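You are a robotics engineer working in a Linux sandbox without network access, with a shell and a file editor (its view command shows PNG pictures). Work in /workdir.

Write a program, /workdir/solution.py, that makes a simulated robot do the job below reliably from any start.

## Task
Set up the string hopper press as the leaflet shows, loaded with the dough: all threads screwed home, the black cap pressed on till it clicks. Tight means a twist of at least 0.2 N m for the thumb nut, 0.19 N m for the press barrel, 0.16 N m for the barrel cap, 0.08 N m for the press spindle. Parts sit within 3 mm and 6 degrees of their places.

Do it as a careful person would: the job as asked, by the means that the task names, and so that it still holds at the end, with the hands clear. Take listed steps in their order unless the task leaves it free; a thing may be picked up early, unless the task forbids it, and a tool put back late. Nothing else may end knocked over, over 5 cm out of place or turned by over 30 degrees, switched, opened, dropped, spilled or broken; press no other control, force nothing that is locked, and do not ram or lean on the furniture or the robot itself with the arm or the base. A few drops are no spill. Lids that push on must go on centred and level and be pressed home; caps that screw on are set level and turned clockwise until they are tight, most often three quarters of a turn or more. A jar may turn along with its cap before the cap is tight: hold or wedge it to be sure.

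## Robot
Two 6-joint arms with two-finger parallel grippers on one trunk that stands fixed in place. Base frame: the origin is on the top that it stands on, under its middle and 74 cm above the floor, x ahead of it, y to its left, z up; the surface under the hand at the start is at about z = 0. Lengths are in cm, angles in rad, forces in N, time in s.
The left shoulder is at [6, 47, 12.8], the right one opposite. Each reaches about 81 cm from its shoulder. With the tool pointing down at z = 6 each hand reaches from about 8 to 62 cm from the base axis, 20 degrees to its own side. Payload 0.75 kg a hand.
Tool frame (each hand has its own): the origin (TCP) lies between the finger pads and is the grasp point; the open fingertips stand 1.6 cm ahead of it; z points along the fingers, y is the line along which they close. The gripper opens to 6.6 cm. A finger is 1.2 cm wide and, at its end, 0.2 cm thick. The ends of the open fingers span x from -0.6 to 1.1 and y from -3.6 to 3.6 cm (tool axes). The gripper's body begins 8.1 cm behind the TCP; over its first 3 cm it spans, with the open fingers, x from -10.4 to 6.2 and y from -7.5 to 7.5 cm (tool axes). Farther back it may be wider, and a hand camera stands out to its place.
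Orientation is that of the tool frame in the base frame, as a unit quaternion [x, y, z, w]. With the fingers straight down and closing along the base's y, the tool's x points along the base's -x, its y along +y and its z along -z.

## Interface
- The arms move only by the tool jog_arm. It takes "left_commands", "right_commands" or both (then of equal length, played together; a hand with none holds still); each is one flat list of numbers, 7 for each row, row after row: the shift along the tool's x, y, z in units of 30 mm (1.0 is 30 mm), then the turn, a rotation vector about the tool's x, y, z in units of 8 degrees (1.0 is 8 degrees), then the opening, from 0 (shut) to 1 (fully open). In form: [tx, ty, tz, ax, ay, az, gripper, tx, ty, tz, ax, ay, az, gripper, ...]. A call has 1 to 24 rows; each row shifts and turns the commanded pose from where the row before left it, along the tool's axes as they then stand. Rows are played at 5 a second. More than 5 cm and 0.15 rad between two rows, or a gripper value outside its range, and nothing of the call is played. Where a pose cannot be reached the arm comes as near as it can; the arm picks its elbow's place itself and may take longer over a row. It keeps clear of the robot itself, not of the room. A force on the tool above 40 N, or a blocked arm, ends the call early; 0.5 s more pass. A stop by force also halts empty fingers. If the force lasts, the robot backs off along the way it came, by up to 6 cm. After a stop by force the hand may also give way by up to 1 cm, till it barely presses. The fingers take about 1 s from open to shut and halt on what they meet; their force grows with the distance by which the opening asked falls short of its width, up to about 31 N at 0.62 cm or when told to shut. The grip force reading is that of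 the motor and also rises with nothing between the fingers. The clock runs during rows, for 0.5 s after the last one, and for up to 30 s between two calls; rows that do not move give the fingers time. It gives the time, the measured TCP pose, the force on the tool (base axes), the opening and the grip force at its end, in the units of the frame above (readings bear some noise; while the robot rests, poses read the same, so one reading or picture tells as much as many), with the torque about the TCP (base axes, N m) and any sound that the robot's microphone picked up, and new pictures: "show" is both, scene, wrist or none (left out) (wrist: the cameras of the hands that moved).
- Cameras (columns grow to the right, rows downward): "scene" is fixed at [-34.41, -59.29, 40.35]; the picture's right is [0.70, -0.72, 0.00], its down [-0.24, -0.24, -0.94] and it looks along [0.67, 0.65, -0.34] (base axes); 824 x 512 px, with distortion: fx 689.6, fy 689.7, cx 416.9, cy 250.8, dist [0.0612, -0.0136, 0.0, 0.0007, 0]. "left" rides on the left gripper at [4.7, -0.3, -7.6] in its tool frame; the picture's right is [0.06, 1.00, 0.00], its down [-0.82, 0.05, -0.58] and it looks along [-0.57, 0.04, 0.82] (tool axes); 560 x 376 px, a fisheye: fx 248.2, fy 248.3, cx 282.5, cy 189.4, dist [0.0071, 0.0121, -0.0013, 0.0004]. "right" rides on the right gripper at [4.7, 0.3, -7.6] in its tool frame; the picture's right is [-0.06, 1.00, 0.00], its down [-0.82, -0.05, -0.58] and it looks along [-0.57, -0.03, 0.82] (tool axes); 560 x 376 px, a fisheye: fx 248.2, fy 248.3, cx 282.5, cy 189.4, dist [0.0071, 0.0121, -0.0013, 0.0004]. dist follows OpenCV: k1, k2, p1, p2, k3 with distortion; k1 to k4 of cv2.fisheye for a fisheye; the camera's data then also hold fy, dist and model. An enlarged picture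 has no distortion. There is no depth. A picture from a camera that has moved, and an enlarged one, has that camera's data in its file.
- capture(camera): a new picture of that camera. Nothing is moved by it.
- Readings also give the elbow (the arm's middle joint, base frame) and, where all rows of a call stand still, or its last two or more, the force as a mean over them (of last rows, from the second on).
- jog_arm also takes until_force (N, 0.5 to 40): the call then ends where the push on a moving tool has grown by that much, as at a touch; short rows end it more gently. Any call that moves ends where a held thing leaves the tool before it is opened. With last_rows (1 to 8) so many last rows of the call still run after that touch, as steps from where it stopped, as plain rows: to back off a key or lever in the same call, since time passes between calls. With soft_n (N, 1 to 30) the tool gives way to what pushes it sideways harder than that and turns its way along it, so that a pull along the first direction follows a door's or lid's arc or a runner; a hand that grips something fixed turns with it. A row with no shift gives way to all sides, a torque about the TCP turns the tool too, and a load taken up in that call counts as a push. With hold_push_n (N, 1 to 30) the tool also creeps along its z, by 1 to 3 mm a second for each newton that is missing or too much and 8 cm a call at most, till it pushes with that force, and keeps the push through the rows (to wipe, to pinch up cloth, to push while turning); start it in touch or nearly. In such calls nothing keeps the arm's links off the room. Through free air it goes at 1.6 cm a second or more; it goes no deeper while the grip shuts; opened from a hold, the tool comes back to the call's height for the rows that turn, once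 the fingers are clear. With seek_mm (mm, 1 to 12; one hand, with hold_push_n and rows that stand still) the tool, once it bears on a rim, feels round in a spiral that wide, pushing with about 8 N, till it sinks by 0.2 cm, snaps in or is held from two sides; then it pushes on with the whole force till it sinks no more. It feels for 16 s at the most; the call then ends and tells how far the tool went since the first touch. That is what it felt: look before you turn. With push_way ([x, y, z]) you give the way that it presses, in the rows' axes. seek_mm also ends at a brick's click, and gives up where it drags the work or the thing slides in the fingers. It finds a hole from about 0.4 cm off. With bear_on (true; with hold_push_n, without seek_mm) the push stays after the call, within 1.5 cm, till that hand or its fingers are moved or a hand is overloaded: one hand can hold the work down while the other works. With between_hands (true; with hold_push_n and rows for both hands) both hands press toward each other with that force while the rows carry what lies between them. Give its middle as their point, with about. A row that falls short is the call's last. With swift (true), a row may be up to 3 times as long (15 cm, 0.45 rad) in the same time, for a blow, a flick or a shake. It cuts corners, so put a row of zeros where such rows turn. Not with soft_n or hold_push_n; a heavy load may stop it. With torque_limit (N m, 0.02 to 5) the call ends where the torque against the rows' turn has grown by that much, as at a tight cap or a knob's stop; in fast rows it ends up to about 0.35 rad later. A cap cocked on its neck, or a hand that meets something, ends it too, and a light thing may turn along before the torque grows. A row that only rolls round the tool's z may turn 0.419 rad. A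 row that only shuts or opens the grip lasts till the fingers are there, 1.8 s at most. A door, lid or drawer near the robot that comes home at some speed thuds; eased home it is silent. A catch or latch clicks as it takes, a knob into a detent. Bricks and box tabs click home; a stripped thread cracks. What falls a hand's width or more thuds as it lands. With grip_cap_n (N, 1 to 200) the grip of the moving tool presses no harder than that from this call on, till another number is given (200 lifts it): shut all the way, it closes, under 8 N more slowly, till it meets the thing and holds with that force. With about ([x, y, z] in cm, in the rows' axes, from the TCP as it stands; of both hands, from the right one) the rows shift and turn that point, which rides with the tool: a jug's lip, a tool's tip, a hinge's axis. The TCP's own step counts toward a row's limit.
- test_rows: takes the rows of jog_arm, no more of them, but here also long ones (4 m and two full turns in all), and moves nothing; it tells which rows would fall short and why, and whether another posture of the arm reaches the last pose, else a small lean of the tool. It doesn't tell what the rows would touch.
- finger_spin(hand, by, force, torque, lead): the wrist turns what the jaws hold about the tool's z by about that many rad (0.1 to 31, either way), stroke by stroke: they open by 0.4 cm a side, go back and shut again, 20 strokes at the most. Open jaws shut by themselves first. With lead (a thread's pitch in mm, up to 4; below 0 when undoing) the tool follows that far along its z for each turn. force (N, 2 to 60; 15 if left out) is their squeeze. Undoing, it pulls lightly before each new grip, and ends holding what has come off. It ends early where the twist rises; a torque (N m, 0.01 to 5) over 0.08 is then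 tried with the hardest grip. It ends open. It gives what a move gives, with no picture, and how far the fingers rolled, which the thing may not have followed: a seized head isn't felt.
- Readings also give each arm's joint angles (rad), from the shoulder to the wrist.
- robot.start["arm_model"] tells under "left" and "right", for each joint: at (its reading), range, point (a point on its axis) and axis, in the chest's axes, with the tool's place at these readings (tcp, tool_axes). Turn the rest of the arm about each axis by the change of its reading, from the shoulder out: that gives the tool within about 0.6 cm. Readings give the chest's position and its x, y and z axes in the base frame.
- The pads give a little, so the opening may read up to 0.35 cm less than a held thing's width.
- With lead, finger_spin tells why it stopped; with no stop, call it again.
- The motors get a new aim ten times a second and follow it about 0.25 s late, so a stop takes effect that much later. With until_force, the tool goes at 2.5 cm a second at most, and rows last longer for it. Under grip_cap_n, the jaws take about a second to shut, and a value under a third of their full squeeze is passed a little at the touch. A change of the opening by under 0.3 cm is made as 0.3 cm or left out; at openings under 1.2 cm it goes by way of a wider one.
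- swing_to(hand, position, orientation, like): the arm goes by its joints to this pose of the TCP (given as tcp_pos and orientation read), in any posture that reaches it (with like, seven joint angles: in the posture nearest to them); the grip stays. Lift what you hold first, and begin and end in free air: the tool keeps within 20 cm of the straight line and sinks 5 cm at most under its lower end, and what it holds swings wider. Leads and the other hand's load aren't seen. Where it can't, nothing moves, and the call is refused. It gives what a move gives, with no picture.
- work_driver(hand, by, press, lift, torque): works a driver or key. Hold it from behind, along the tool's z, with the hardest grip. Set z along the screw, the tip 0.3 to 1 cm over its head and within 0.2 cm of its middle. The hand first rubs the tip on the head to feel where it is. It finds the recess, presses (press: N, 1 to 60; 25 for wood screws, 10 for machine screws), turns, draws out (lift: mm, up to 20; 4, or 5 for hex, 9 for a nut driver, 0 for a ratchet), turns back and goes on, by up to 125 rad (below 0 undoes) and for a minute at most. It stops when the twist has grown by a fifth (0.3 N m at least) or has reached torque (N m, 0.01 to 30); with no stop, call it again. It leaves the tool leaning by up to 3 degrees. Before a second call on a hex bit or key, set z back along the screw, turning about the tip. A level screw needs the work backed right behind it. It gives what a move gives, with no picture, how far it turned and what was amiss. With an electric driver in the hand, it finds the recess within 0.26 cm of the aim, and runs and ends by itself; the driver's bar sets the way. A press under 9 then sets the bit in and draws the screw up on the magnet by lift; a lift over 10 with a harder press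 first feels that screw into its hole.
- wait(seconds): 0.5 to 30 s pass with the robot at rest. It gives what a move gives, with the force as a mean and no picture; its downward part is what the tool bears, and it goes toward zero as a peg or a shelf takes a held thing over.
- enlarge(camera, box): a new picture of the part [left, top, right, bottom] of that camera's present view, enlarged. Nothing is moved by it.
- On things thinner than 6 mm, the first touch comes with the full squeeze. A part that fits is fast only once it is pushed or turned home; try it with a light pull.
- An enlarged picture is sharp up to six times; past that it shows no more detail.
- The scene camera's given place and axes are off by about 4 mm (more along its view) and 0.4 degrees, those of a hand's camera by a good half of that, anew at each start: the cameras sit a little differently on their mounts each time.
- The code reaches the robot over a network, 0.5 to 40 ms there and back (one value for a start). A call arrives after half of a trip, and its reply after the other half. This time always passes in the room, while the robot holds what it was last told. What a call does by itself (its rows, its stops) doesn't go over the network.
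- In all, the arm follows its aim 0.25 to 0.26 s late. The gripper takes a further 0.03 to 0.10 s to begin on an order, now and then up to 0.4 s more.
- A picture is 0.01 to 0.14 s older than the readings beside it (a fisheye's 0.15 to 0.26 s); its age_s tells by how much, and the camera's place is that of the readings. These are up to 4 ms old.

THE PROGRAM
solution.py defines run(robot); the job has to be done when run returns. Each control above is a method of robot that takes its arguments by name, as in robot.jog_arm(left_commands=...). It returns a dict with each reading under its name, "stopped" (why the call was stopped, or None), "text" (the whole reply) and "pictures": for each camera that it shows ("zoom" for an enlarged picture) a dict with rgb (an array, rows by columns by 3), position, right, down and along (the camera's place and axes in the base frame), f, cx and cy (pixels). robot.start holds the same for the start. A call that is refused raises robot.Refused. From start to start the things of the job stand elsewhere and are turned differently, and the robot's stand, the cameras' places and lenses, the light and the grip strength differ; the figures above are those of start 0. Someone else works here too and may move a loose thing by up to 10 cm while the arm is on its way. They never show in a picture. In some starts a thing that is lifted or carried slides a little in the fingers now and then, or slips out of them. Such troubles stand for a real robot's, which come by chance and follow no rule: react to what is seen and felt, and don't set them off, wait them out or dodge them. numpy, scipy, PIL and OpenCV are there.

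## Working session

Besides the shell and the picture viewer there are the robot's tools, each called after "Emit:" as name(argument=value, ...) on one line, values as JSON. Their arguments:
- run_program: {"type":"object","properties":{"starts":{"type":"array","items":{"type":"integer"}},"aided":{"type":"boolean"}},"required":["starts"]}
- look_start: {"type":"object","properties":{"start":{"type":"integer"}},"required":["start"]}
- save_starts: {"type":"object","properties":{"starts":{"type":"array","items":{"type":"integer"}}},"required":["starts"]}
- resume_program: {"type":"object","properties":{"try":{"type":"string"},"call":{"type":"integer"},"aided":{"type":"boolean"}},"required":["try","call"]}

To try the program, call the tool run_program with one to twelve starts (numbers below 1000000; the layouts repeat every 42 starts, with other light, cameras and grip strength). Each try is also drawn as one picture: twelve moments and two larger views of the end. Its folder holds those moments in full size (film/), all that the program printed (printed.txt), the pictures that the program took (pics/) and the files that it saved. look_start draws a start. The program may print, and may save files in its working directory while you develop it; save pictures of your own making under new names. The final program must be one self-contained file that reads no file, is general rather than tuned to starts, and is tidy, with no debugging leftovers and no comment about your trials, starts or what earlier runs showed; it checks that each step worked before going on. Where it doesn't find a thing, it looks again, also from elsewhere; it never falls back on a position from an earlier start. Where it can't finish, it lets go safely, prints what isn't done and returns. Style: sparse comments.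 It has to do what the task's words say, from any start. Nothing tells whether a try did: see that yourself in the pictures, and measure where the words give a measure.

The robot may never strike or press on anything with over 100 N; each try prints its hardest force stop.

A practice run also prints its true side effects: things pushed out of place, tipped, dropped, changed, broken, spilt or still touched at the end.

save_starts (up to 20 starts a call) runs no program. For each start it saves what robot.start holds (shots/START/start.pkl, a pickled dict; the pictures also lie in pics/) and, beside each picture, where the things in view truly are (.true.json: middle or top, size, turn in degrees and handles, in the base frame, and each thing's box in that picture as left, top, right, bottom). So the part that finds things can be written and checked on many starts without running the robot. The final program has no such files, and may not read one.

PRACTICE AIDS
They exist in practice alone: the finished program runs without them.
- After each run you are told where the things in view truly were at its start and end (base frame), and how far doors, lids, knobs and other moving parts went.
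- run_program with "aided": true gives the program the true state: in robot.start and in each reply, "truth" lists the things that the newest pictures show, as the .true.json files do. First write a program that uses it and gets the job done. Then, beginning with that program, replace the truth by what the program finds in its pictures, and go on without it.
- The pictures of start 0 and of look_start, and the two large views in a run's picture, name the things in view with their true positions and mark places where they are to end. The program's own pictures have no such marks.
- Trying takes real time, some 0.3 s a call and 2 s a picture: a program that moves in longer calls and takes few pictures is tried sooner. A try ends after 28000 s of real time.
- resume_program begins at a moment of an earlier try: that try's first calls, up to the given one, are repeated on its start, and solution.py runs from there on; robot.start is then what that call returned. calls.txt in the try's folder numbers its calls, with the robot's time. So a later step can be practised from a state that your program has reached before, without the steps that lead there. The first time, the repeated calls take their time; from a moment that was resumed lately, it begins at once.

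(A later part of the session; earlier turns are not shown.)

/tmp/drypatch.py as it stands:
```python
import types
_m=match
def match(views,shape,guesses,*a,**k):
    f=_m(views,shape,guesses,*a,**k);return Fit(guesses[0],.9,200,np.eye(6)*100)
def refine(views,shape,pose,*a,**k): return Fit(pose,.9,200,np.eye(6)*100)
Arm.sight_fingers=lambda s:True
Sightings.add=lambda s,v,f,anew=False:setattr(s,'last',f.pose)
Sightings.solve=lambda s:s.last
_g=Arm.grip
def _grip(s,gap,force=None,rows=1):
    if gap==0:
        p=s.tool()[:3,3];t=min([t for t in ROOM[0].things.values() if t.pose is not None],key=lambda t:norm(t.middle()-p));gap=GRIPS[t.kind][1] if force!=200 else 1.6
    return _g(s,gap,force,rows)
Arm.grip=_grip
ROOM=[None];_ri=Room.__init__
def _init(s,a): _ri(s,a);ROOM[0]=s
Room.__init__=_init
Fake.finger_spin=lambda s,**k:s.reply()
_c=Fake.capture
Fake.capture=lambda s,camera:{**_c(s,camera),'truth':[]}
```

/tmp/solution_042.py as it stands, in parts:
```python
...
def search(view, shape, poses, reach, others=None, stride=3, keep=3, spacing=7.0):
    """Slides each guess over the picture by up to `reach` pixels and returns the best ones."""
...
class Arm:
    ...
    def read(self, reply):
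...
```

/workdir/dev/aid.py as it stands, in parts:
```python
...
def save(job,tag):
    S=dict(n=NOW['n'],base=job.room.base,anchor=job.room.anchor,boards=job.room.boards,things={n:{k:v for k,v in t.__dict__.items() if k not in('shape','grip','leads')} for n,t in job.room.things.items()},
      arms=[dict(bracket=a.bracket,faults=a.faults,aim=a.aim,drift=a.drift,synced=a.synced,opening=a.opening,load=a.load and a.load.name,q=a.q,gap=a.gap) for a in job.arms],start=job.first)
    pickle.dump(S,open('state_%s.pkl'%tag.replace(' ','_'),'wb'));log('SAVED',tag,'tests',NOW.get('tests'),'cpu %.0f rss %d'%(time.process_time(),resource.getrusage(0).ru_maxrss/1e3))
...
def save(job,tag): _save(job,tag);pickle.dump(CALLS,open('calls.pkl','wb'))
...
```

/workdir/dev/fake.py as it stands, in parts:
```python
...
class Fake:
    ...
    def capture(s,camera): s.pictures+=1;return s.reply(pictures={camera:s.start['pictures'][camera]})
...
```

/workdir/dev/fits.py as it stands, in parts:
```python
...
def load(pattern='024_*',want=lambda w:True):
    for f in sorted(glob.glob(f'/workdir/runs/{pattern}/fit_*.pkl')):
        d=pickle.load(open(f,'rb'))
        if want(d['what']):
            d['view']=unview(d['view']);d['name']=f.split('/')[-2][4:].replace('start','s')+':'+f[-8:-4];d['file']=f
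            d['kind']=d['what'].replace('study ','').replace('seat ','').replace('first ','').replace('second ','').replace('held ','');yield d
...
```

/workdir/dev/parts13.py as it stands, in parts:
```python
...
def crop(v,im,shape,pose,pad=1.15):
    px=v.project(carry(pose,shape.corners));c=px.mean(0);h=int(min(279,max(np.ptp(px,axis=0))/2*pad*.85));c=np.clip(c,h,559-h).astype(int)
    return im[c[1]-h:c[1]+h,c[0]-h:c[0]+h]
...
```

```bash
cd /workdir; sed -n 987,1242p solution.py
```

```text
# ---------------------------------------------------------------- keeping clear

def finger_balls():
    balls, back = [], 0.12
    while back < 9:
        r = min(0.12 + 0.19 * back, 1.25)
        low, high = max(min(-0.6, -0.36 * back), -2.9) + 0.8 * r, min(1.0 + 0.32 * back, 3.4) - 0.8 * r
        for x in np.linspace(low, high, 2 + int((high - low) / max(0.35, 1.3 * r))):
            balls.append((x, r + min(0.1 * back, 0.7), 1.6 - back, r))
        back += max(0.3, 1.1 * r)
    return np.array(balls)


FINGER = finger_balls()
HAND_BALLS = np.array([(x, y, -10.0, 2.0) for x in (-1.2, 1.2) for y in (-6, -3, 0, 3, 6)]
                      + [(5.2, 0, -8.0, 1.4), (-5.0, 0, -13.5, 2.2), (0, 0, -13.5, 3.0), (0, 0, -17, 3.2), (0, 0, -20.5, 3.6)]
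                      + [(x, y, z, 2.0) for x, z in ((-9.6, -11.8), (-7.6, -13)) for y in (-1, 1)])


def hand_balls(gap):
    fingers = FINGER + (0, gap / 2, 0, 0)
    return np.r_[fingers, fingers * (1, -1, 1, 1), HAND_BALLS]


def surface_balls(shape, spacing=0.8):
    """Points spread over a shape, as balls of no size."""
    points = np.concatenate([shape.edges(shape.middle + 40 * unit(way), spacing)[0]
                             for way in ((1, 0.1, 0.5), (-1, 0.1, -0.5), (0.1, 1, -0.5), (0.1, -1, 0.5))])
    points = points[np.unique(np.round(points / spacing * 1.5), axis=0, return_index=True)[1]]
    return np.c_[points, np.zeros(len(points))]


BOARDS = [Block((20.5, 20, 0), (50.5, 48, 0.9)), Block((20.5, -35, 0), (50.5, -8, 0.9))]
RESTS = [Shape(*[Block((42.7, y - 0.4, 0.9), (49.3, y + 0.4, 1.9)) for y in (32.6, 42.6)]),
         Shape(Block((43.3, -32.35, 0.9), (47.4, -28.25, 3.3)))]
BACK_WALL = Block((74.8, -90, 0), (90, 90, 99))
WALLS = Shape(Block((-60, 67.9, 0), (90, 90, 99)), BACK_WALL,
              (Block((0, -22.3, 0), (12, 22.3, 29)), shift(53.8, 6.4) @ spin(35 * DEG, Y)))
POLE = Shape(Lathe([(0, 0), (5.6, 0), (5.6, 5), (4.2, 5), (4.2, 11), (0, 11)]),
             (Lathe([(0, 0), (2.6, 0), (2.6, 70), (0, 70)]), shift(z=9) @ spin(-15 * DEG, Y)))
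ARM_FOOT = Shape(Lathe([(0, 0), (7.3, 0), (7.3, 8.3), (6.2, 9), (6.2, 15), (0, 17)]), Block((-20, -5, 0), (0, 5, 6)),
                 *[(Block((-10.3, -4.3, 0), (10.3, 4.3, 1.05)), spin(k * np.pi / 4)) for k in range(4)])


class Thing:
    """A part: loose at `pose`, in a hand at `in_hand`, or on the base at `seat`."""

    def __init__(self, name, kind):
        self.name, self.kind, self.shape, self.grip = name, kind, SHAPES[kind], GRIPS[kind]
        self.pose = self.in_hand = self.seat = self.leads = None
        self.handled = self.fallen = self.shifted = self.tight = self.done = False
        self.searches = self.hunts = self.misses = self.slides = self.rejections = self.leeway = self.turns = 0
        self.last = np.array([30.0, 0, 0])

    def proof(self, sure=False):
        """The score that a fit must reach; less once a search has borne the place out."""
        faint = self.kind in ("nut", "spindle")
        return (0.33 if faint else 0.5) if sure else max((0.28 if faint else 0.38) - 0.06 * self.searches, 0.2)

    def lose(self, place=None):
        self.last = place if place is not None else self.last if self.pose is None else self.middle()
        self.pose = self.seat = None

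    def solid(self):
        return self.shape.placed(self.pose)

    def middle(self):
        return carry(self.pose, self.shape.middle)


class Room:
    """All that the arms must keep clear of."""

    def __init__(self, arms):
        self.arms, self.things, self.anchor, self.base = arms, {}, shift(-5, -10), None
        self.boards = [self.anchor] * 2
        self.unseen = [Block((0, -60, 0), (58, 60, 10))]
        self.trunk = POLE + Shape(*[piece for arm in arms
                                    for piece in ARM_FOOT.placed(frame(p=arm.shoulder * (1, 1, 0))).pieces])

    def set_base(self, pose):
        self.base = pose
        for thing in self.things.values():
            if thing.seat is not None:
                thing.pose = pose @ thing.seat

    def handled(self, kind):
        """Whether a loose part of this kind has been in a hand, and so may lie in any way."""
        return any(thing.handled and thing.kind == kind and thing.seat is None for thing in self.things.values())

    def assembly(self, skip=()):
        """The parts that sit on the base, and their shape together with the base's own fittings."""
        seated = [thing for thing in self.things.values() if thing.seat is not None and thing not in skip]
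        return seated, Shape(*BASE.pieces, *[piece for thing in seated for piece in thing.shape.placed(thing.seat).pieces])

    def loose(self, skip=()):
        pieces = [piece for thing in self.things.values() if thing not in skip and thing.pose is not None
                  for piece in thing.solid().pieces]
        if self.base is not None and "base" not in skip:
            pieces += (BASE + PLATE_SOLID).placed(self.base).pieces
        return pieces

    def fixed(self):
        return self.trunk.pieces + WALLS.placed(self.anchor).pieces

    def rests(self):
        return [piece for rest, M in zip(RESTS, self.boards) for piece in rest.placed(M).pieces]

    def solids(self, skip=()):
        return Shape(*self.fixed(), *zip(BOARDS, self.boards), *self.rests(), *self.loose(skip), *self.unseen)

    def link_balls(self, arm, q):
        _, elbow, wrist = arm.bare(arm.true_joints(q))
        balls = [(arm.shoulder + s * (elbow - arm.shoulder), 5.0) for s in (0.5, 0.67, 0.84, 1)]
        balls += [(elbow + s * (wrist - elbow), 3.8) for s in (0.17, 0.34, 0.5, 0.67, 0.84)]
        return np.stack([np.c_[centre, np.full(len(q), r)] for centre, r in balls], 1)

    def clearance(self, arm, q, balls, solids, most=2.5, links=True):
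        """How far the hand (and the arm) stays from everything, for each set of joints."""
        q = np.atleast_2d(q)
        M = arm.tool(q)
        placed = np.einsum("nij,bj->nbi", M[:, :3, :3], balls[:, :3]) + M[:, None, :3, 3]
        placed = np.concatenate([placed, np.broadcast_to(balls[:, 3:], placed.shape[:2] + (1,))], 2)
        if links:
            placed = np.concatenate([placed, self.link_balls(arm, q)], 1)
        flat = placed.reshape(-1, 4)
        room = np.minimum(solids.distance(flat[:, :3], flat[:, 3] + most), flat[:, 2]) - flat[:, 3]
        room = room.reshape(len(q), -1).min(1)
        if links:
            upper = unit(arm.bare(q)[1] - arm.shoulder)[:, None]
            own = placed[:, np.flatnonzero(balls[:, 3] > 1.2)] - np.r_[arm.shoulder, 0]
            along = np.clip((own[..., :3] * upper).sum(2, keepdims=True), 0, UPPER_ARM)
            room = np.minimum(room, (norm(own[..., :3] - along * upper, axis=2) - own[..., 3] - 4.0).min(1))
        for other in self.arms:
            if other is not arm and links:
                M = other.tool()
                theirs = np.r_[self.link_balls(other, other.q[None])[0],
                               [(*carry(M, (x, 0, z)), r) for x, z, r in ((0, -3, 6), (-2, -11, 10), (0, -19, 4))]]
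                big = placed[:, placed[0, :, 3] > 1.2][:, :, None]
                room = np.minimum(room, (norm(big[..., :3] - theirs[:, :3], axis=3) - big[..., 3] - theirs[:, 3]).min((1, 2)))
        return room

    def allowed(self, arm, path, stray=0.0):
        """The robot keeps wide of its own body, so near it the robot is asked."""
        path = np.atleast_2d(path)
        points = np.concatenate([carry(M, np.r_[HAND_BALLS[:, :3], [Z]]) for M in arm.tool(path)])
        near = np.flatnonzero(self.trunk.distance(points, 7.5).reshape(len(path), -1).min(1) < 7.5)
        return not len(near) or arm.permits(path[near[::-1 - len(near) // 14][::-1]], stray)

    def body(self, arm, gap=None):
        balls = hand_balls(arm.gap if gap is None else gap)
        if arm.load:
            own = surface_balls(arm.load.shape)
            balls = np.r_[balls, np.c_[carry(arm.load.in_hand, own[:, :3]), own[:, 3]]]
        return balls

    def route(self, arm, goal, margin):
        """Joint waypoints to a goal that keep a margin from everything."""
        balls, solids = self.body(arm), self.solids()
        ends = np.array([arm.q, goal])
        tight = np.minimum(self.clearance(arm, ends, balls, solids), margin) - 0.15

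        def span(a, b):
            return norm((a - b) * LEVERS, axis=-1)

        def free(a, b):
            q = np.linspace(a, b, 2 + int(span(a, b) / 1.5))
            need = np.minimum(margin, np.minimum(*[t + 0.055 * margin ** 2 * span(q, end) for t, end in zip(tight, ends)]))
            return (all((self.clearance(arm, q[k::3], balls, solids) >= need[k::3]).all() for k in range(min(3, len(q))))
                    and self.allowed(arm, q[1:]))

        def raised(q):
            M = arm.tool(q)
            lifts = [moved(M, height * way) for height in (3, 6, 10, 15, 21) for way in (Z, -M[:3, 2])]
            solved, reached = arm.solve(lifts)
            bent = [q - np.array([0, a, b, 0, c, 0]) for a, b, c in
                    ((0.12, 0, 0), (0.3, 0, 0), (0.5, 0, 0), (0.3, -0.3, 0), (0.5, -0.4, 0), (0, 0.3, -0.3), (0, 0.6, -0.6))]
            return [q] + [w for w in [*solved[reached], *bent] if (w > LOWEST).all() and (w < HIGHEST).all()]

        if free(arm.q, goal):
            return [goal]
        outs, ins, known = raised(arm.q), raised(goal), {}
        middle = np.array([0, 0.05, 1.35, 0, 1.74, 0]) + (arm.q + goal) / 2 * (1, 0, 0, 0, 0, 1)
        ways = [[a, b] for a in outs for b in ins] + [[a, middle, b] for a in outs for b in ins]
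        for way in sorted(ways, key=lambda w: sum(map(span, [arm.q] + w, w + [goal]))):
            legs = list(zip([arm.q] + way, way + [goal]))
            for a, b in [legs[0], legs[-1]] + legs[1:-1]:
                key = a.tobytes() + b.tobytes()
                if key not in known:
                    known[key] = free(a, b)
                if not known[key]:
                    break
            else:
                return way + [goal]
        return None

    def travel(self, arm, goal, speed=3.0):
        arm.sync()
        for margin in (2.2, 1.5, 0.7)[not arm.load:] if goal is not None else ():
            path = self.route(arm, goal, margin)
            if path:
                return arm.follow(path, min(speed, 1.5) if arm.load and arm.q[1] > 0.6 else speed)
        raise Trouble("no free way for the arm")

    def withdraw(self, arm):
        """Backs straight out of a tight place: up with a load, else along the fingers."""
        straight, out = Z if arm.load else -arm.tool()[:3, 2], heading(arm.q[0])
        for way in (straight, unit(straight + 0.5 * out), unit(Z + out)):
            poses = np.array([moved(arm.tool(), way * distance) for distance in range(11)])
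            q, reached = arm.solve(poses)
            space = np.where(reached, np.minimum(self.clearance(arm, q, self.body(arm), self.solids()), 1.5), -9)
            if space.argmax() == 0 or self.allowed(arm, q[1:space.argmax() + 1]):
                break
        if space.argmax() > 0:
            arm.line(poses[space.argmax()], 0.7)

    def make_way(self, worker):
        """Parks the other arms, high over their own sides."""
        for arm in self.arms:
            q = arm.solve(frame(downward(np.pi), (40, arm.side * 40, 27)))[0]
            if arm is not worker and abs(arm.q - q).max() > 0.1:
                self.travel(arm, q)


def strain(q):
    """A cost that grows toward the limits of the joints and for a stretched or folded arm."""
    room = np.minimum(q - LOWEST, HIGHEST - q)
    cost = (np.maximum(1 - room / (0.2, 0.2, 0.55, 0.5, 0.25, 0.25), 0) ** 2).sum(-1) * 3 + 0.3 * q[..., 3] ** 2
    return np.where(q[..., 2] > 0.54, cost, np.inf)


def downward(roll, lean=0.0, toward=0.0):
    """Tool axes: the camera on the side `roll`, the fingers leaning out toward `toward`."""
    return turn(cross(heading(toward), Z) * lean) @ np.array([heading(roll), cross(-Z, heading(roll)), -Z]).T


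def vantage(room, arm, target, at=(1.0, 0, 9.0), leans=(0, 20, 40), liking=None, margin=2.0):
    """Joints that bring a point to the place `at` of the tool frame."""
    out = np.arctan2(*(target - arm.shoulder)[1::-1])
    axes = np.array([downward(roll, lean * DEG, toward) for roll in np.arange(16) * np.pi / 8 for lean in leans
                     for toward in (out + np.arange(8) * np.pi / 4 if lean else [0])])
    M = np.array([frame(R, target - R @ at) for R in axes])
    q, reached = arm.solve(M)
    cost = strain(q) + 2 * np.arccos(np.clip(-axes[:, 2, 2], -1, 1)) + norm((q - arm.q) * LEVERS, axis=1) / 60
    cost = cost + (liking(M) if liking else 0)
    order = [k for k in np.argsort(cost) if reached[k] and np.isfinite(cost[k])]
    balls, solids = room.body(arm), room.solids()
    for first in range(0, len(order), 16):
        some = q[order[first:first + 16]]
        for joints in some[room.clearance(arm, some, balls, solids, margin + 0.1) >= margin]:
            if room.allowed(arm, joints, 1.0):
                return joints
    return None


# ---------------------------------------------------------------- looking at things
```

```bash
cd /workdir/runs/042_start34; awk '{printf "%s:%s:%s ", $1,$2,substr($4,1,3)}' calls.txt | cut -d' ' -f430-700 | fold -w 220; ls pics | tail -130 | tr '\n' ' '; ls film; cat pics/$(ls pics | grep json | tail -1); ls /workdir/shots | tr '\n' ' '; grep -h "upper arm" /workdir/runs/005_start1/printed.txt /workdir/runs/005_start19/printed.txt | cut -c1-300
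```

```text
430:433.8:jog 431:433.8:tes 432:436.8:jog 433:437.8:jog 434:438.5:swi 435:440.3:jog 436:441.0:jog 437:441.0:enl 438:446.4:jog 439:447.1:jog 440:447.9:jog 441:447.9:enl 442:454.4:jog 443:455.9:jog 444:456.2:tes 445:456.2:
tes 446:456.3:tes 447:456.3:tes 448:456.4:tes 449:456.4:tes 450:456.4:tes 451:456.4:tes 452:456.5:tes 453:456.5:tes 454:456.6:tes 455:456.6:tes 456:456.6:tes 457:456.6:tes 458:456.7:tes 459:456.7:tes 460:456.8:tes 461:45
6.8:tes 462:456.8:tes 463:456.8:tes 464:456.9:tes 465:456.9:tes 466:456.9:tes 467:456.9:tes 468:457.0:tes 469:457.0:tes 470:457.1:tes 471:457.1:tes 472:457.1:tes 473:457.2:tes 474:457.2:tes 475:457.2:tes 476:457.2:tes 47
7:457.3:tes 478:457.3:tes 479:457.4:tes 480:457.4:tes 481:457.4:tes 482:457.4:tes 483:457.5:tes 484:458.4:jog 485:458.4:tes 486:461.4:jog 487:463.0:jog 488:463.8:swi 489:465.5:jog 490:466.2:jog 491:466.3:enl 492:471.6:jo
g 493:472.4:jog 494:473.1:jog 495:473.1:enl 496:479.6:jog 497:481.1:jog 498:481.4:tes 499:481.4:tes 500:481.4:tes 501:481.5:tes 502:481.5:tes 503:481.5:tes 504:481.6:tes 505:481.6:tes 506:481.6:tes 507:481.7:tes 508:481.
7:tes 509:481.7:tes 510:481.8:tes 511:481.8:tes 512:481.8:tes 513:481.9:tes 514:481.9:tes 515:481.9:tes 516:481.9:tes 517:482.0:tes 518:482.0:tes 519:482.0:tes 520:482.1:tes 521:482.1:tes 522:482.1:tes 523:482.2:tes 524:
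482.2:tes 525:482.2:tes 526:482.3:tes 527:482.3:tes 528:482.4:tes 529:482.4:tes 530:482.4:tes 531:482.4:tes 532:482.5:tes 533:482.5:tes 534:482.6:tes 535:482.6:tes 536:482.6:tes 537:482.6:tes 538:482.7:tes 539:482.7:tes 
540:483.6:jog 541:483.7:tes 542:486.6:jog 543:487.6:jog 544:488.4:swi 545:489.5:jog 546:490.2:jog 547:490.3:enl 548:495.9:jog 549:496.6:jog 550:497.3:jog 551:497.4:enl 552:503.8:jog 553:505.4:jog 554:505.6:tes 555:505.6:
tes 556:505.7:tes 557:505.7:tes 558:505.8:tes 559:505.8:tes 560:505.8:tes 561:505.9:tes 562:505.9:tes 563:505.9:tes 564:506.0:tes 565:506.0:tes 566:506.0:tes 567:506.1:tes 568:506.1:tes 569:506.1:tes 570:506.2:tes 571:50
6.2:tes 572:506.2:tes 573:506.2:tes 574:506.3:tes 575:506.3:tes 576:506.3:tes 577:506.4:tes 578:506.4:tes 579:506.4:tes 580:506.5:tes 581:506.5:tes 582:506.5:tes 583:506.6:tes 584:506.6:tes 585:506.6:tes 586:506.7:tes 58
7:506.7:tes 588:506.7:tes 589:506.8:tes 590:506.8:tes 591:506.8:tes 592:506.9:tes 593:506.9:tes 594:506.9:tes 595:507.0:tes 596:507.9:jog 597:507.9:tes 598:510.9:jog 599:511.9:jog 600:512.6:swi 601:513.8:jog 602:514.5:jo
g 603:514.5:enl 604:519.9:jog 605:520.7:jog 606:521.4:jog 607:521.4:enl 608:527.9:jog 609:529.4:jog 610:529.7:tes 611:529.7:tes 612:529.7:tes 613:529.8:tes 614:529.8:tes 615:529.8:tes 616:529.8:tes 617:529.9:tes 618:529.
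9:tes 619:529.9:tes 620:530.0:tes 621:530.0:tes 622:530.0:tes 623:530.1:tes 624:530.1:tes 625:530.1:tes 626:530.2:tes 627:530.2:tes 628:530.2:tes 629:530.3:tes 630:530.3:tes 631:530.3:tes 632:530.4:tes 633:530.4:tes 634:
530.4:tes 635:530.5:tes 636:530.5:tes 637:530.5:tes 638:530.5:tes 639:530.6:tes 640:530.6:tes 641:530.6:tes 642:530.7:tes 643:530.7:tes 644:530.7:tes 645:530.8:tes 646:530.8:tes 647:530.8:tes 648:530.9:tes 649:530.9:tes 
650:530.9:tes 651:531.0:tes 652:531.9:jog 653:532.0:tes 654:534.9:jog 655:535.9:jog 656:536.6:swi 657:537.8:jog 658:538.5:jog 659:538.5:enl 660:543.9:jog 661:544.7:jog 662:545.4:jog 663:545.4:enl 664:552.0:jog 665:553.5:
jog 666:553.8:tes 667:553.8:tes 668:553.9:tes 669:553.9:tes 670:553.9:tes 671:554.0:tes 672:554.0:tes 673:554.0:tes 674:554.1:tes 675:554.1:tes 676:554.1:tes 677:554.2:tes 678:554.2:tes 679:554.2:tes 680:554.2:tes 681:55
4.3:tes 682:554.3:tes 683:554.3:tes 684:554.4:tes 685:554.4:tes 686:554.4:tes 687:554.5:tes 688:554.5:tes 689:554.5:tes 690:554.6:tes 691:554.6:tes 692:554.6:tes 693:554.7:tes 694:554.7:tes 695:554.8:tes 696:554.8:tes 69
7:554.8:tes 698:554.8:tes 699:554.9:tes 700:554.9:tes
147_zoom.json 147_zoom.png 148_zoom.json 148_zoom.png 149_zoom.json 149_zoom.png 150_zoom.json 150_zoom.png 153_right.json 153_right.png 154_zoom.json 154_zoom.png 155_zoom.json 155_zoom.png 156_zoom.json 156_zoom.png 160_right.json 160_right.png 161_zoom.json 161_zoom.png 162_zoom.json 162_zoom.png 163_zoom.json 163_zoom.png 167_right.json 167_right.png 168_zoom.json 168_zoom.png 169_zoom.json 169_zoom.png 170_zoom.json 170_zoom.png 171_zoom.json 171_zoom.png 175_right.json 175_right.png 176_zoom.json 176_zoom.png 177_zoom.json 177_zoom.png 178_zoom.json 178_zoom.png 179_zoom.json 179_zoom.png 182_right.json 182_right.png 183_zoom.json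 183_zoom.png 184_zoom.json 184_zoom.png 190_left.json 190_left.png 202_left.json 202_left.png 208_right.json 208_right.png 220_right.json 220_right.png 227_zoom.json 227_zoom.png 231_zoom.json 231_zoom.png 261_zoom.json 261_zoom.png 271_zoom.json 271_zoom.png 275_left.json 275_left.png 276_zoom.json 276_zoom.png 277_zoom.json 277_zoom.png 281_zoom.json 281_zoom.png 300_left.json 300_left.png 301_zoom.json 301_zoom.png 305_zoom.json 305_zoom.png 310_zoom.json 310_zoom.png 364_zoom.json 364_zoom.png 368_zoom.json 368_zoom.png 420_zoom.json 420_zoom.png 424_zoom.json 424_zoom.png 474_zoom.json 474_zoom.png 478_zoom.json 478_zoom.png 529_zoom.json 529_zoom.png 533_zoom.json 533_zoom.png 586_zoom.json 586_zoom.png 590_zoom.json 590_zoom.png 643_zoom.json 643_zoom.png 647_zoom.json 647_zoom.png 699_zoom.json 699_zoom.png 704_zoom.json 704_zoom.png 757_zoom.json 757_zoom.png 761_zoom.json 761_zoom.png 808_zoom.json 808_zoom.png 812_zoom.json 812_zoom.png 865_zoom.json 865_zoom.png 869_zoom.json 869_zoom.png 923_zoom.json 923_zoom.png 928_zoom.json 928_zoom.png 980_zoom.json 980_zoom.png 984_zoom.json 984_zoom.png 00_0s.png
01_28s.png
02_55s.png
03_92s.png
04_119s.png
05_157s.png
06_198s.png
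07_281s.png
08_352s.png
09_461s.png
10_576s.png
11_708s.png
{"position": [25.04, 32.14, 15.76], "right": [-0.188, -0.9355, -0.2993], "down": [-0.8036, -0.0286, 0.5944], "along": [-0.5647, 0.3523, -0.7464], "f": 848.9, "cx": 275.5, "cy": 612.7, "age_s": 0.191}0 1 10 11 12 13 14 15 16 17 18 19 2 3 4 46 5 6 7 8 9 STOP stopped in row 3 (left hand): the arm was blocked (upper arm on something outside); the commanded pose is now the measured one
STOP stopped in row 6 (left hand): the arm was blocked (upper arm on something outside); the commanded pose is now the measured one
```

```bash
cd /workdir; cat dev/fake.py | cut -c1-220; cat dev/drypatch.py | cut -c1-220; cat dev/all.sh; cat dev/wall.py
```

```text
from lib import *
class Fake:
    """kinematic stand-in: follows rows exactly, pictures are those of the start"""
    class Refused(Exception): pass
    def __init__(s,n):
        s.start=pickle.load(open(f'/workdir/shots/{n}/start.pkl','rb'));s.start['truth']=truth(n)
        s.state=dict(s.start);s.t=0;s.calls=0;s.pictures=0
        s.k={h:Arm(s,h,[]) for h in('left','right')};s.cmd={h:a.tool() for h,a in s.k.items()}
    def put(s,h,M):
        a=s.k[h];q,ok=a.solve(M);lo,hi=a.play(q);q=a.q=np.clip(a.q,q-hi,q-lo);s.cmd[h]=M
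        s.state[h+'_joint angles']=np.insert(q*a.signs,2,0);s.state[h+'_tcp_pos']=a.bare(q)[0][:3,3]
    def reply(s,**k): s.calls+=1;return {**s.state,'stopped':None,'text':'','time_s':s.t,**k}
    def jog_arm(s,left_commands=None,right_commands=None,**o):
        for h,c in(('left',left_commands),('right',right_commands)):
            if c is None: continue
            M=s.cmd[h]
            for r in np.reshape(c,(-1,7)): M=M@frame(turn(r[3:6]*8*DEG),r[:3]*3);s.t+=.2;s.put(h,M)
            s.state[h+'_finger_gap']=r[6]*6.6
        s.t+=.5;return s.reply()
    def swing_to(s,hand,position,orientation,like=None):
        s.put(hand,frame(Rotation.from_quat(orientation).as_matrix(),position));s.t+=.8;return s.reply()
    def test_rows(s,**k): return s.reply(text='every row is in reach')
    def capture(s,camera): s.pictures+=1;return s.reply(pictures={camera:s.start['pictures'][camera]})
    def enlarge(s,camera,box): s.pictures+=1;return s.reply(pictures={'zoom':s.start['pictures'][camera]})
def rig(n):
    r=Fake(n);arms=[];arms+=[Arm(r,h,arms) for h in('left','right')];return r,arms,Room(arms)
DUMP=False
def match(views,shape,guesses,*a,**k): return Fit(guesses[0],.9,200,np.eye(6)*100)
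def refine(views,shape,pose,*a,**k): return Fit(pose,.9,200,np.eye(6)*100)
_note=note
def note(what,arm,*a):
    if what in('TROUBLE','relay'): _note(what,arm,*a)
Arm.sight_fingers=lambda s:True
Sightings.add=lambda s,v,f,anew=False:setattr(s,'last',f.pose)
Sightings.solve=lambda s:s.last
def true_pose(t):
    k=KINDS[t['name']];R=turn(Z*t['yaw']*DEG)
    if k=='base': return frame(R,[*t['centre'][:2],0])
    c=np.array(t['centre'],float)
    if t['tilt']>45: return frame(R@turn(X*t['tilt']*DEG),c-R@turn(X*t['tilt']*DEG)@SHAPES[k].middle)
    return frame(R,c-R@SHAPES[k].middle)
def _fb(s,near,yaws): s.room.set_base(true_pose(TRUTH['base'][0]));return []
Finder.find_base=_fb
def find_boards(views): return shift(*np.round((np.array(TRUTH['bridge'][0]['centre'][:2])-(46,37.5))/5)*5)
def _survey(s):
    for t in s.room.things.values():
        L=TRUTH.get(t.kind)
        if L: t.pose=true_pose(L[-1 if 'second' in t.name else 0]) if len(L)>('second' in t.name) else None
        if t.pose is None: t.pose=s.room.anchor@shift(30+5*('second' in t.name),30,.9);log('invented',t.name)
    for p in carry(s.room.anchor,np.c_[s.STATIONS[26],np.zeros(4)]):
        arm,q=s.over(p,26)
        n=len(list(s.rolled(arm,q,np.array([2.1,0,-2.1])*np.sign(arm.q[5])))) if arm else 0
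        if n<3: log('station',p,'rolls',n)
Finder.survey=_survey
def tinted(fit,*a): return fit
def polish(views,shape,fit,*a): return fit
CAP=1e9
def proposals(room,views,*a):
    if len(views)<2: log('study views',len(views))
    return []
def _look(s,t,last):
    if t.pose is not None: yield False
Finder.leads=_look
_g=Arm.grip
def _grip(s,gap,force=None,rows=1):
    if gap==0:
        p=s.tool()[:3,3];t=min([t for t in NOW['job'].room.things.values() if t.pose is not None],key=lambda t:norm(carry(t.pose,(0,0,t.grip.height))-p)-4.4*(t.kind=='saucer' and t.seat is None));gap=t.grip.width if forc
    return _g(s,gap,force,rows)
Arm.grip=_grip
def _stroke(s,arm,sink):
    arm.roll(1-arm.q[5]);arm.line(moved(arm.tool(),-THREADS[arm.load.kind].length*Z));arm.load.turns+=20;return True
Hands.stroke=_stroke
Hands.tighten=lambda s,arm,t:1
Hands.press=lambda s,arm:None
cd /workdir; L=${1:-0,1,2,3,4,5,6,7,8,9}; M=${2:-10,11,12,13,14,15,16,17,18,19}
python dev/dry.py $L > /tmp/d1.txt & python dev/dry.py $M > /tmp/d2.txt; wait
for n in $(echo $L,$M | tr , ' '); do grep -E -B1 "relay|TROUBLE|GAVE|Error|invented|station|study views" /tmp/w/log$n.txt | grep -v "^--" | sed "s/^ *[0-9]* #[0-9]* //; s/ cpu.*//; s/SAVED //" | cut -c1-70 | uniq | head -7 | tr '\n' '|' | sed "s/^./$n: &/; s/|$/\n/"; done
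_s2=Finder.survey
def _s3(s):
    _s2(s);t=s.room.things['barrel'];R=about_z(WY*DEG)@turn(X*93.6*DEG)
    t.pose=frame(R,carry(s.room.anchor,(72.3,-29.7,2.7))-R@t.shape.middle)
    for p in s.STATIONS[18]:
        arm,q=s.over(carry(s.room.anchor,(*p,0)),18)
        eyes=[(arm.tool()@arm.mount)[:3,3].round() for _ in s.rolled(arm,q,np.array([2.1,0,-2.1])*np.sign(arm.q[5]))] if arm else []
        log('station',p,arm and arm.hand,eyes)
Finder.survey=_s3
WY=0
```

```bash
cd /workdir; sed -n 1813,1990p solution.py
```

```text
# ---------------------------------------------------------------- taking, setting down and screwing

# where the pads meet a part's axis (from above, from the side), its width there, and how far the tips go past
Grip = namedtuple("Grip", "kind height leaning_height width past force play endwise", defaults=(31, 1.3, False))
GRIPS = {grip.kind: grip for grip in [
    *[Grip(name, 0.75, 0.7, 4.0, 0.4, 20) for name in NESTS], Grip("steel disc", 0.83, 0.78, 4.0, 0.33, 20),
    Grip("saucer", 1.63, 1.85, 0.12, 0.4), Grip("bridge", 0.24, 0.24, 5.58, 0.6), Grip("nut", 1.2, 1.2, 2.75, 0.85),
    Grip("dough", 3.2, 2.8, 2.9, 1.0, 2.5, 1.8), Grip("barrel", 7.5, 4.6, 4.8, 0.9), Grip("piston", 2.4, 2.2, 1.38, 0.45),
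    Grip("cap", 2.6, 2.6, 2.57, 0.6), Grip("spindle", 5.07, 5.07, 2.76, 0.7), Grip("wheel", 1.2, 1.2, 2.61, 0.4),
    Grip("black cap", 0.8, 0.8, 2.0, 0.45)]}
OTHER_HOLDS = {"spindle": [(3.2, 1.35), (2.0, 1.35)], "barrel": [(2.8, 4.8), (6.2, 4.8)], "piston": [(0.75, 4.0)],
               "cap": [(1.2, 5.7), (0.5, 5.7)], "dough": [(1.6, 2.9)], **{name: [(0.3, 4.0)] for name in [*NESTS, "steel disc"]}}
Thread = namedtuple("Thread", "pitch length tight")
THREADS = {"nut": Thread(0.125, 0.77, 0.2), "barrel": Thread(0.2, 0.62, 0.19), "cap": Thread(0.2, 0.6, 0.16),
           "spindle": Thread(0.4, 2.05, 0.08)}
TIPS, PAD_MIDDLE, STROKE = 1.55, 0.36, 2.85
FLIP = np.diag([-1.0, 1, -1, 1])


def makeshifts(kind):
    """The usual grip, and others by which a part may be got out of a tight place."""
    usual, length = GRIPS[kind], SHAPES[kind].high[2]
    grips = [usual] + [usual._replace(height=height, leaning_height=height, width=width, past=min(usual.past, 0.3 * width))
                       for height, width in OTHER_HOLDS.get(kind, [])]
    if kind in ("nut", "black cap", "dough", "piston", "cap"):
        grips.append(usual._replace(height=length / 2, width=length - 0.3 * (kind == "dough"), endwise=True))
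    return grips + [grip._replace(play=grip.play - 0.75) for grip in grips]


def grasps(grip, leans):
    """Tool frames in a part's own frame, and what speaks against each."""
    kind, frames, drawbacks = grip.kind, [], []
    for lean in [lean for lean in leans if not (grip.endwise and lean)]:
        place = shift(z=grip.leaning_height if abs(lean) > 20 else grip.height) @ spin(grip.endwise * np.pi / 2, X)
        if kind == "saucer":
            place = shift(0, 4.45) @ place @ spin(-15 * DEG, X)
        pad = shift(-0.07 if kind in THREADS and not lean else -PAD_MIDDLE, 0, grip.past - TIPS)
        for back in (0, min(0.5, grip.past - 0.1)):
            for half in (0, np.pi) if kind == "saucer" or grip.endwise else (0,):
                for roll in (0, np.pi) if kind == "bridge" else np.arange(24) * np.pi / 12:
                    frames.append(spin(roll) @ place @ spin(lean * DEG, Y) @ FLIP @ spin(half) @ pad @ shift(z=-back))
                    drawbacks.append(abs(lean) / 15 + 2.5 * (back > 0))
    return np.reshape(frames, (-1, 4, 4)), np.array(drawbacks)


def likenesses(kind):
    """The turns that leave a part looking the same."""
    folds = FOLDS[kind] if kind in FOLDS and kind != "spindle" else 24
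    return np.array([spin(2 * np.pi * k / folds) for k in range(folds)])


def approach_gap(grip, leaving=False):
    return min(grip.width + (0.55 if leaving and grip == GRIPS["piston"] else grip.play), WIDEST)


def in_line(thing):
    """Whether a roll of the wrist turns the load about its own axis."""
    middle = carry(thing.in_hand, (0, 0, thing.grip.height))
    return angle_between(thing.in_hand[:3, 2], -Z) < 3 * DEG and norm(middle[:2] - (0.07, 0)) < 0.3


class Hands:
    def __init__(self, room, eyes):
        self.room, self.eyes = room, eyes

    def costs(self, arm, poses, lift):
        """Joints and strain for tool poses that also have to be reached from `lift` cm above."""
        q, reached = arm.solve(poses)
        above = poses.copy()
        above[..., 2, 3] += lift
        high, also = arm.solve(above)
        good = reached & also & (abs(high - q).max(-1) < 0.8) & (poses[..., 2, 2] < -0.4) & (abs(poses[..., 2, 1]) < 0.75)
        return q, np.where(good, np.maximum(strain(q), strain(high)), np.inf)

    def room_for(self, arm, pose, grip, solids, links=True, leaving=False):
        """How clear the open hand stays on its way in to a pose."""
        q, reached = arm.solve([pose @ shift(z=-back) for back in (3.5, 1.2, 0)])
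        if not reached.all():
            return -1
        space = self.room.clearance(arm, q, hand_balls(approach_gap(grip, leaving)), solids, 1.0, links).min()
        if links and space > -0.6 and not (self.room.allowed(arm, q[:1], 0.7) and self.room.allowed(arm, q[1:], 0.7)):
            return -1
        return space

    def room_to_take(self, arm, thing, grip, pose, grasp, solids):
        own = self.room_for(arm, pose @ grasp, grip, thing.shape.placed(pose), False) + 0.3
        return own if own < 0 else min(own, self.room_for(arm, pose @ grasp, grip, solids) + thing.leeway)

    def plan(self, thing, grip, pose, goal, leans, lift):
        """The best arm and grasp for taking a thing that lies at a pose to its goal."""
        frames, drawbacks = grasps(grip, leans)
        goals, options = goal @ likenesses(thing.kind), []
        for arm in self.room.arms:
            taking = self.costs(arm, pose @ frames, 3.0)[1] + drawbacks
            for k in np.flatnonzero(np.isfinite(taking)):
                setting = self.costs(arm, goals @ frames[k], lift)[1]
                if np.isfinite(setting).any():
                    options.append((taking[k] + setting.min(), arm, frames[k], setting))
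        there, best = self.room.solids([thing]), None
        for cost, arm, grasp, setting in sorted(options, key=lambda option: option[0]):
            if best and cost > best[0]:
                break
            space = self.room_to_take(arm, thing, grip, pose, grasp, there)
            for k in np.argsort(setting)[:12] if space > 0.05 else []:
                if np.isfinite(setting[k]) and self.room_for(arm, goals[k] @ grasp, grip, there, True, True) > -0.1:
                    cost += setting[k] - setting.min() + 4 * max(0.6 - space, 0)
                    if not best or cost < best[0]:
                        best = cost, arm, grasp, goals[k]
                    break
        return best

    def ease(self, arm, thing, grip, pose, lean, lift):
        """The least cost of holding a thing at a pose with one lean of the hand."""
        frames, drawbacks = grasps(grip, [lean])
        costs, solids = self.costs(arm, pose @ frames, lift)[1] + drawbacks / 2, self.room.solids([thing])
        for k in np.argsort(costs):
            if np.isfinite(costs[k]) and self.room_to_take(arm, thing, grip, pose, frames[k], solids) > 0.05:
                return costs[k]
        return np.inf

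    def holds(self, arm, grip):
        return abs(arm.gap - grip.width) < (0.6 if grip.kind == "dough" else 0.45) and arm.gap > 0.04 and not arm.slipped

    def close(self, arm, thing):
        grip, held = thing.grip, inverse(arm.tool()) @ thing.pose
        arm.slipped = False
        arm.grip(0, grip.force, 2)
        if not self.holds(arm, grip):
            thing.misses += 1
            arm.grip(approach_gap(grip, True), rows=2)
            raise Trouble(f"the fingers missed the {thing.name}")
        if thing.kind != "saucer":
            held[1, 3] -= carry(held, (0, 0, grip.height))[1]
        thing.lose()
        arm.load, thing.in_hand, thing.handled = thing, held, True
        thing.leeway, thing.misses, thing.leads = 0, 0, None

    def take(self, arm, thing, grip, grasp, lift=3.0):
        """Measures the thing from just above it, closes the fingers on it and lifts it."""
        self.room.make_way(arm)
        thing.grip = grip
        arm.grip(max(approach_gap(grip), 4.5), 200)
        for _ in range(3):
            before = thing.pose
            self.room.travel(arm, arm.solve(thing.pose @ grasp @ shift(z=-3.5))[0])
            arm.rest()
            self.eyes.loose_thing(arm, thing)
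            grasp = grasp if thing.kind == "bridge" else unspun(thing.pose, before) @ grasp
            if norm(difference(thing.pose @ grasp, before @ grasp)[:3]) < 1.2:
                break
        goal = thing.pose @ grasp
        arm.opening = approach_gap(grip) / WIDEST
        arm.line(goal @ shift(z=-1.6))
        arm.settle(goal @ shift(z=-1.6), (0, 0, 1), 0.2, 0.5, 0.03, 4, goal[:3, 2])
        arm.line(goal @ shift(z=-0.1), 0.5)
        arm.settle(goal, (0, 0, 1), 0.06 if thing.kind in THREADS else 0.12, 0.1, 0.02, 10, goal[:3, 2])
        arm.rest()
        self.close(arm, thing)
        lifted = moved(arm.tool(), lift * Z)
        arm.line(lifted, 1.0)
        arm.settle(lifted, across=1.0, along=0.5, angle=0.1, tries=3)
        arm.rest()
        self.eyes.held_thing(arm)

    def placing(self, arm, goal, lift, wound=False):
        """Of all the turns of the load that look the same at the goal, the one the arm manages best."""
        thing, solids = arm.load, self.room.solids()
        poses = goal @ likenesses(thing.kind) @ inverse(thing.in_hand)
        q, cost = self.costs(arm, poses, lift)
        cost = cost + (abs(q[:, 5] + 2.5) if wound else norm((q - arm.q) * LEVERS, axis=1) / 100)
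        space = np.array([self.room_for(arm, pose, thing.grip, solids, True, True) if np.isfinite(c) else -1
                          for pose, c in zip(poses, cost)])
        if space.max() < -0.25:
            raise Trouble(f"the {thing.name} cannot be set down as it is held")
        return likenesses(thing.kind)[np.argmin(np.where(space < -0.25, np.inf, cost - 4 * np.minimum(space, 0.6)))]

    def lower(self, arm, goal, heights, across=0.05):
        """Brings the load down over its goal, lining it up at each of the heights."""
```

```bash
cd /workdir/runs/042_start34; awk '{printf "%s:%s:%s ", $1,$2,substr($4,1,3)}' calls.txt | cut -d' ' -f295-380 | fold -w 220; echo; echo; awk '$4!="test_rows"{if(p=="test_rows"&&$2-t>2.7&&$2-t<3.5)print $1,$2,$2-t}{p=$4;t=$2}' ../042_start41/calls.txt | tr '\n' '|'
cat > /workdir/solution.py <<'E'
import numpy as np
def run(robot):
    s=robot.start
    print(s.get('text'))
    print({k:v for k,v in s.items() if k.startswith('left') or k=='stopped'})
    p=robot.capture(camera='scene')
E
```

```text
295:383.0:tes 296:383.0:tes 297:383.1:tes 298:383.1:tes 299:383.1:tes 300:383.2:tes 301:383.2:tes 302:383.2:tes 303:383.3:tes 304:383.3:tes 305:383.3:tes 306:383.4:tes 307:383.4:tes 308:383.4:tes 309:383.5:tes 310:383.5:
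tes 311:383.5:tes 312:383.6:tes 313:383.6:tes 314:383.6:tes 315:383.6:tes 316:383.7:tes 317:383.7:tes 318:383.8:tes 319:383.8:tes 320:383.8:tes 321:383.8:tes 322:384.8:jog 323:384.8:tes 324:388.2:jog 325:389.1:jog 326:38
9.9:swi 327:391.6:jog 328:392.4:jog 329:392.4:enl 330:397.8:jog 331:398.5:jog 332:399.3:jog 333:399.3:enl 334:405.8:jog 335:407.3:jog 336:407.5:tes 337:407.6:tes 338:407.6:tes 339:407.6:tes 340:407.7:tes 341:407.7:tes 34
2:407.7:tes 343:407.8:tes 344:407.8:tes 345:407.8:tes 346:407.9:tes 347:407.9:tes 348:407.9:tes 349:407.9:tes 350:408.0:tes 351:408.0:tes 352:408.0:tes 353:408.1:tes 354:408.1:tes 355:408.1:tes 356:408.1:tes 357:408.2:te
s 358:408.2:tes 359:408.2:tes 360:408.3:tes 361:408.3:tes 362:408.3:tes 363:408.4:tes 364:408.4:tes 365:408.4:tes 366:408.5:tes 367:408.5:tes 368:408.5:tes 369:408.6:tes 370:408.6:tes 371:408.6:tes 372:408.7:tes 373:408.
7:tes 374:408.7:tes 375:408.8:tes 376:408.8:tes 377:409.7:jog 378:409.8:tes 379:412.8:jog 380:413.8:jog


238 361.8 3.4|291 413.3 3.4|
```

Emit:
save_starts(starts=[34,41,37,39,36,35,38,40])

```text
shots/34: start.pkl, pics/000_scene.true.json, pics/000_right.true.json, pics/000_left.true.json
shots/41: start.pkl, pics/000_scene.true.json, pics/000_right.true.json, pics/000_left.true.json
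shots/37: start.pkl, pics/000_scene.true.json, pics/000_right.true.json, pics/000_left.true.json
shots/39: start.pkl, pics/000_scene.true.json, pics/000_right.true.json, pics/000_left.true.json
shots/36: start.pkl, pics/000_scene.true.json, pics/000_right.true.json, pics/000_left.true.json
shots/35: start.pkl, pics/000_scene.true.json, pics/000_right.true.json, pics/000_left.true.json
shots/38: start.pkl, pics/000_scene.true.json, pics/000_right.true.json, pics/000_left.true.json
shots/40: start.pkl, pics/000_scene.true.json, pics/000_right.true.json, pics/000_left.true.json
```

Emit:
resume_program(try="042_start34", call=324)

```text
start 34: the program ran to its end; ended at 388 s after 1 calls; force stops 0; side effects: none; picture: runs/044_start34/film.png
truly, at the start (base frame, cm): press base middle [32.5, -3.4, 4.5], turned -93.0 degrees; steel saucer middle [35.1, 35.0, 1.9], turned 128.0 degrees; press bridge middle [46.0, 27.5, 2.6], turned -90.0 degrees; steel disc middle [19.7, -22.5, 1.3], turned -108.0 degrees; star disc middle [16.7, 17.7, 0.6], turned -43.0 degrees; ribbon disc middle [19.4, 36.5, 1.1], turned 89.0 degrees; noodle disc middle [20.1, 30.8, 1.3], turned 93.0 degrees; dough roll middle [44.7, -33.4, 3.3], turned 140.0 degrees; press piston middle [20.2, -41.2, 2.3], turned -151.0 degrees; hand wheel middle [36.0, -22.2, 1.7], turned 78.0 degrees; thumb nut middle [36.3, 23.8, 1.8], turned -32.0 degrees; thumb nut middle [34.1, 10.9, 1.8], turned -15.0 degrees; press barrel middle [44.8, -24.5, 5.2], turned 82.0 degrees; barrel cap middle [33.4, -46.3, 2.4], turned -146.0 degrees; press spindle middle [29.0, -34.7, 2.2], turned -155.0 degrees; barrel board middle [33.9, -31.8, 1.7], turned -98.0 degrees
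truly, at the end (base frame, cm): press base middle [19.3, -2.7, 4.5], turned -109.0 degrees; steel saucer middle [35.1, 35.0, 1.9], turned 128.0 degrees; press bridge middle [46.0, 27.5, 2.6], turned -90.0 degrees; steel disc middle [19.7, -22.5, 1.3], turned -108.0 degrees; star disc middle [15.6, 5.5, 2.8], turned -49.0 degrees; ribbon disc middle [19.4, 36.5, 1.1], turned 89.0 degrees; noodle disc middle [20.1, 30.8, 1.3], turned 93.0 degrees; dough roll middle [44.7, -33.4, 3.3], turned 140.0 degrees; press piston middle [20.2, -41.2, 2.3], turned -151.0 degrees; hand wheel middle [36.0, -22.2, 1.7], turned 78.0 degrees; thumb nut middle [36.3, 23.8, 1.8], turned -32.0 degrees; thumb nut middle [34.1, 10.9, 1.8], turned -15.0 degrees; press barrel middle [44.8, -24.5, 5.2], turned 82.0 degrees; barrel cap middle [33.4, -46.3, 2.4], turned -146.0 degrees; press spindle middle [29.0, -34.7, 2.2], turned -155.0 degrees; wheel cap middle [46.7, -40.3, 1.7], turned 49.0 degrees
time_s: 388.2
left_tcp_pos: [20.14, 35.84, 6.1]
left_orientation: [0.109, 0.993, 0.043, 0.012]
left_ft_force: [1.3, -1.3, 0.6]
left_torque: [0.18, 0.13, -0.01]
left_finger_gap: 5.3
left_finger_force: 0.0
left_joint angles: [0.759, -0.405, 0.0, 2.566, -0.096, 1.016, 0.592]
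left_elbow: [1.41, 51.39, 42.7]
right_tcp_pos: [38.07, -40.11, 27.48]
right_orientation: [-0.01, 1.0, 0.007, -0.021]
right_ft_force: [-0.6, 0.6, -0.2]
right_torque: [-0.04, 0.12, 0.03]
right_finger_gap: 6.6
right_finger_force: 0.1
right_joint angles: [0.199, -0.068, 0.0, 1.496, 0.021, 1.754, 0.18]
right_elbow: [9.8, -46.21, 43.1]
left joints allow a turn about the tool's z of: [3.665, -2.443]
the left upper arm leant on something, up to 49 N
chest position: [-0.0, -0.01, 12.8]
chest axes: [[1.0, 0.0001, 0.0], [-0.0001, 1.0, 0.0001], [0.0, -0.0001, 1.0]]
hardest press of base, trunk or arm so far: 49 N
stops so far: 1
stopped in row 13 (left hand): the arm was blocked (upper arm on something outside); the commanded pose is now the measured one
{'stopped': 'stopped in row 13 (left hand): the arm was blocked (upper arm on something outside); the commanded pose is now the measured one', 'left_tcp_pos': [20.14, 35.84, 6.1], 'left_orientation': [0.109, 0.993, 0.043, 0.012], 'left_ft_force': [1.3, -1.3, 0.6], 'left_torque': [0.18, 0.13, -0.01], 'left_finger_gap': 5.3, 'left_finger_force': 0.0, 'left_joint angles': [0.759, -0.405, 0.0, 2.566, -0.096, 1.016, 0.592], 'left_elbow': [1.41, 51.39, 42.7], "left joints allow a turn about the tool's z of": [3.665, -2.443]}
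```

```bash
cd /workdir; cp /tmp/solution_042.py solution.py; ls runs/044_start34/pics; cat > /tmp/corner.py <<'E'
import pickle,glob,numpy as np,os
np.set_printoptions(precision=2,suppress=True,linewidth=200)
rows=[]
for d in sorted(glob.glob('/workdir/runs/0[34]*_start*')):
    if not os.path.exists(d+'/calls.pkl') or not os.path.exists(d+'/state_base.pkl'): continue
    try:
        C=pickle.load(open(d+'/calls.pkl','rb'))
        import re
        m=re.search(r'anchor \[\s*(\S+)\s+(\S+?)\s*\]',open(d+'/log.txt').read());ay=float(m[2])
    except Exception as e: print(d,e);continue
    best=None
    for c in C:
        if c[1]!='left': continue
        q=c[4];cy=47+30*np.sin(q[1])*np.sin(q[0]);ey=47+30.585*np.sin(q[1]+.1958)*np.sin(q[0])
        v=(67.9+ay-cy,67.9+ay-ey,q[0],q[1],c[0],c[2])
        if best is None or v<best: best=v
    rows.append((best,d[-11:],ay))
for b,d,ay in sorted(rows)[:16]: print(d,'anchor y %.1f corner %.1f elbow %.1f swivel %.2f q1 %.2f'%(ay,*b[:4]),b[4:])
E
python /tmp/corner.py; python - <<'E'
from PIL import Image
import glob
f=sorted(glob.glob('/workdir/runs/044_start34/pics/*scene.png'))[-1]
a=Image.open(f);b=Image.open('/workdir/runs/044_start34/film.png');print(a.size,b.size)
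im=Image.new('RGB',(1464,512));im.paste(a,(0,0));im.paste(b.crop((0,b.size[1]-400,640,b.size[1])),(824,0));im.save('/tmp/m.png')
E
```

```text
360_scene.json
360_scene.png
033_start48 anchor y -10.2 corner 0.7 elbow 5.3 swivel -1.01 q1 -0.40 (285, 'rest')
041_start29 anchor y -5.0 corner 0.8 elbow 5.7 swivel -1.86 q1 -0.55 (435, 'rest')
036_start63 anchor y -5.1 corner 1.1 elbow 6.2 swivel -1.37 q1 -0.52 (413, 'follow')
033_start52 anchor y -9.7 corner 1.8 elbow 7.2 swivel -1.28 q1 -0.33 (412, 'rest')
041_start28 anchor y -5.0 corner 1.9 elbow 7.1 swivel -1.59 q1 -0.49 (436, 'follow')
036_start61 anchor y -9.7 corner 2.1 elbow 7.7 swivel -1.38 q1 -0.31 (287, 'follow')
041_start30 anchor y -9.0 corner 2.2 elbow 7.2 swivel -1.13 q1 -0.37 (261, 'rest')
036_start58 anchor y -5.0 corner 3.0 elbow 8.2 swivel -1.34 q1 -0.46 (321, 'follow')
031_start13 anchor y -10.0 corner 3.1 elbow 8.6 swivel -1.29 q1 -0.27 (403, 'rest')
033_start51 anchor y 0.1 corner 3.5 elbow 8.3 swivel -1.67 q1 -0.63 (185, 'rest')
041_start33 anchor y -4.4 corner 3.8 elbow 8.8 swivel -1.88 q1 -0.46 (198, 'rest')
/031_start3 anchor y -9.9 corner 3.8 elbow 9.5 swivel -1.41 q1 -0.25 (178, 'follow')
041_start31 anchor y -9.7 corner 3.8 elbow 9.4 swivel -1.34 q1 -0.26 (450, 'rest')
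041_start32 anchor y -4.6 corner 4.4 elbow 9.8 swivel -1.48 q1 -0.41 (191, 'rest')
041_start53 anchor y 0.1 corner 4.8 elbow 8.8 swivel -1.04 q1 -0.67 (254, 'rest')
036_start60 anchor y 0.3 corner 5.8 elbow 10.7 swivel -1.78 q1 -0.55 (375, 'follow')
(824, 512) (1280, 1000)
```

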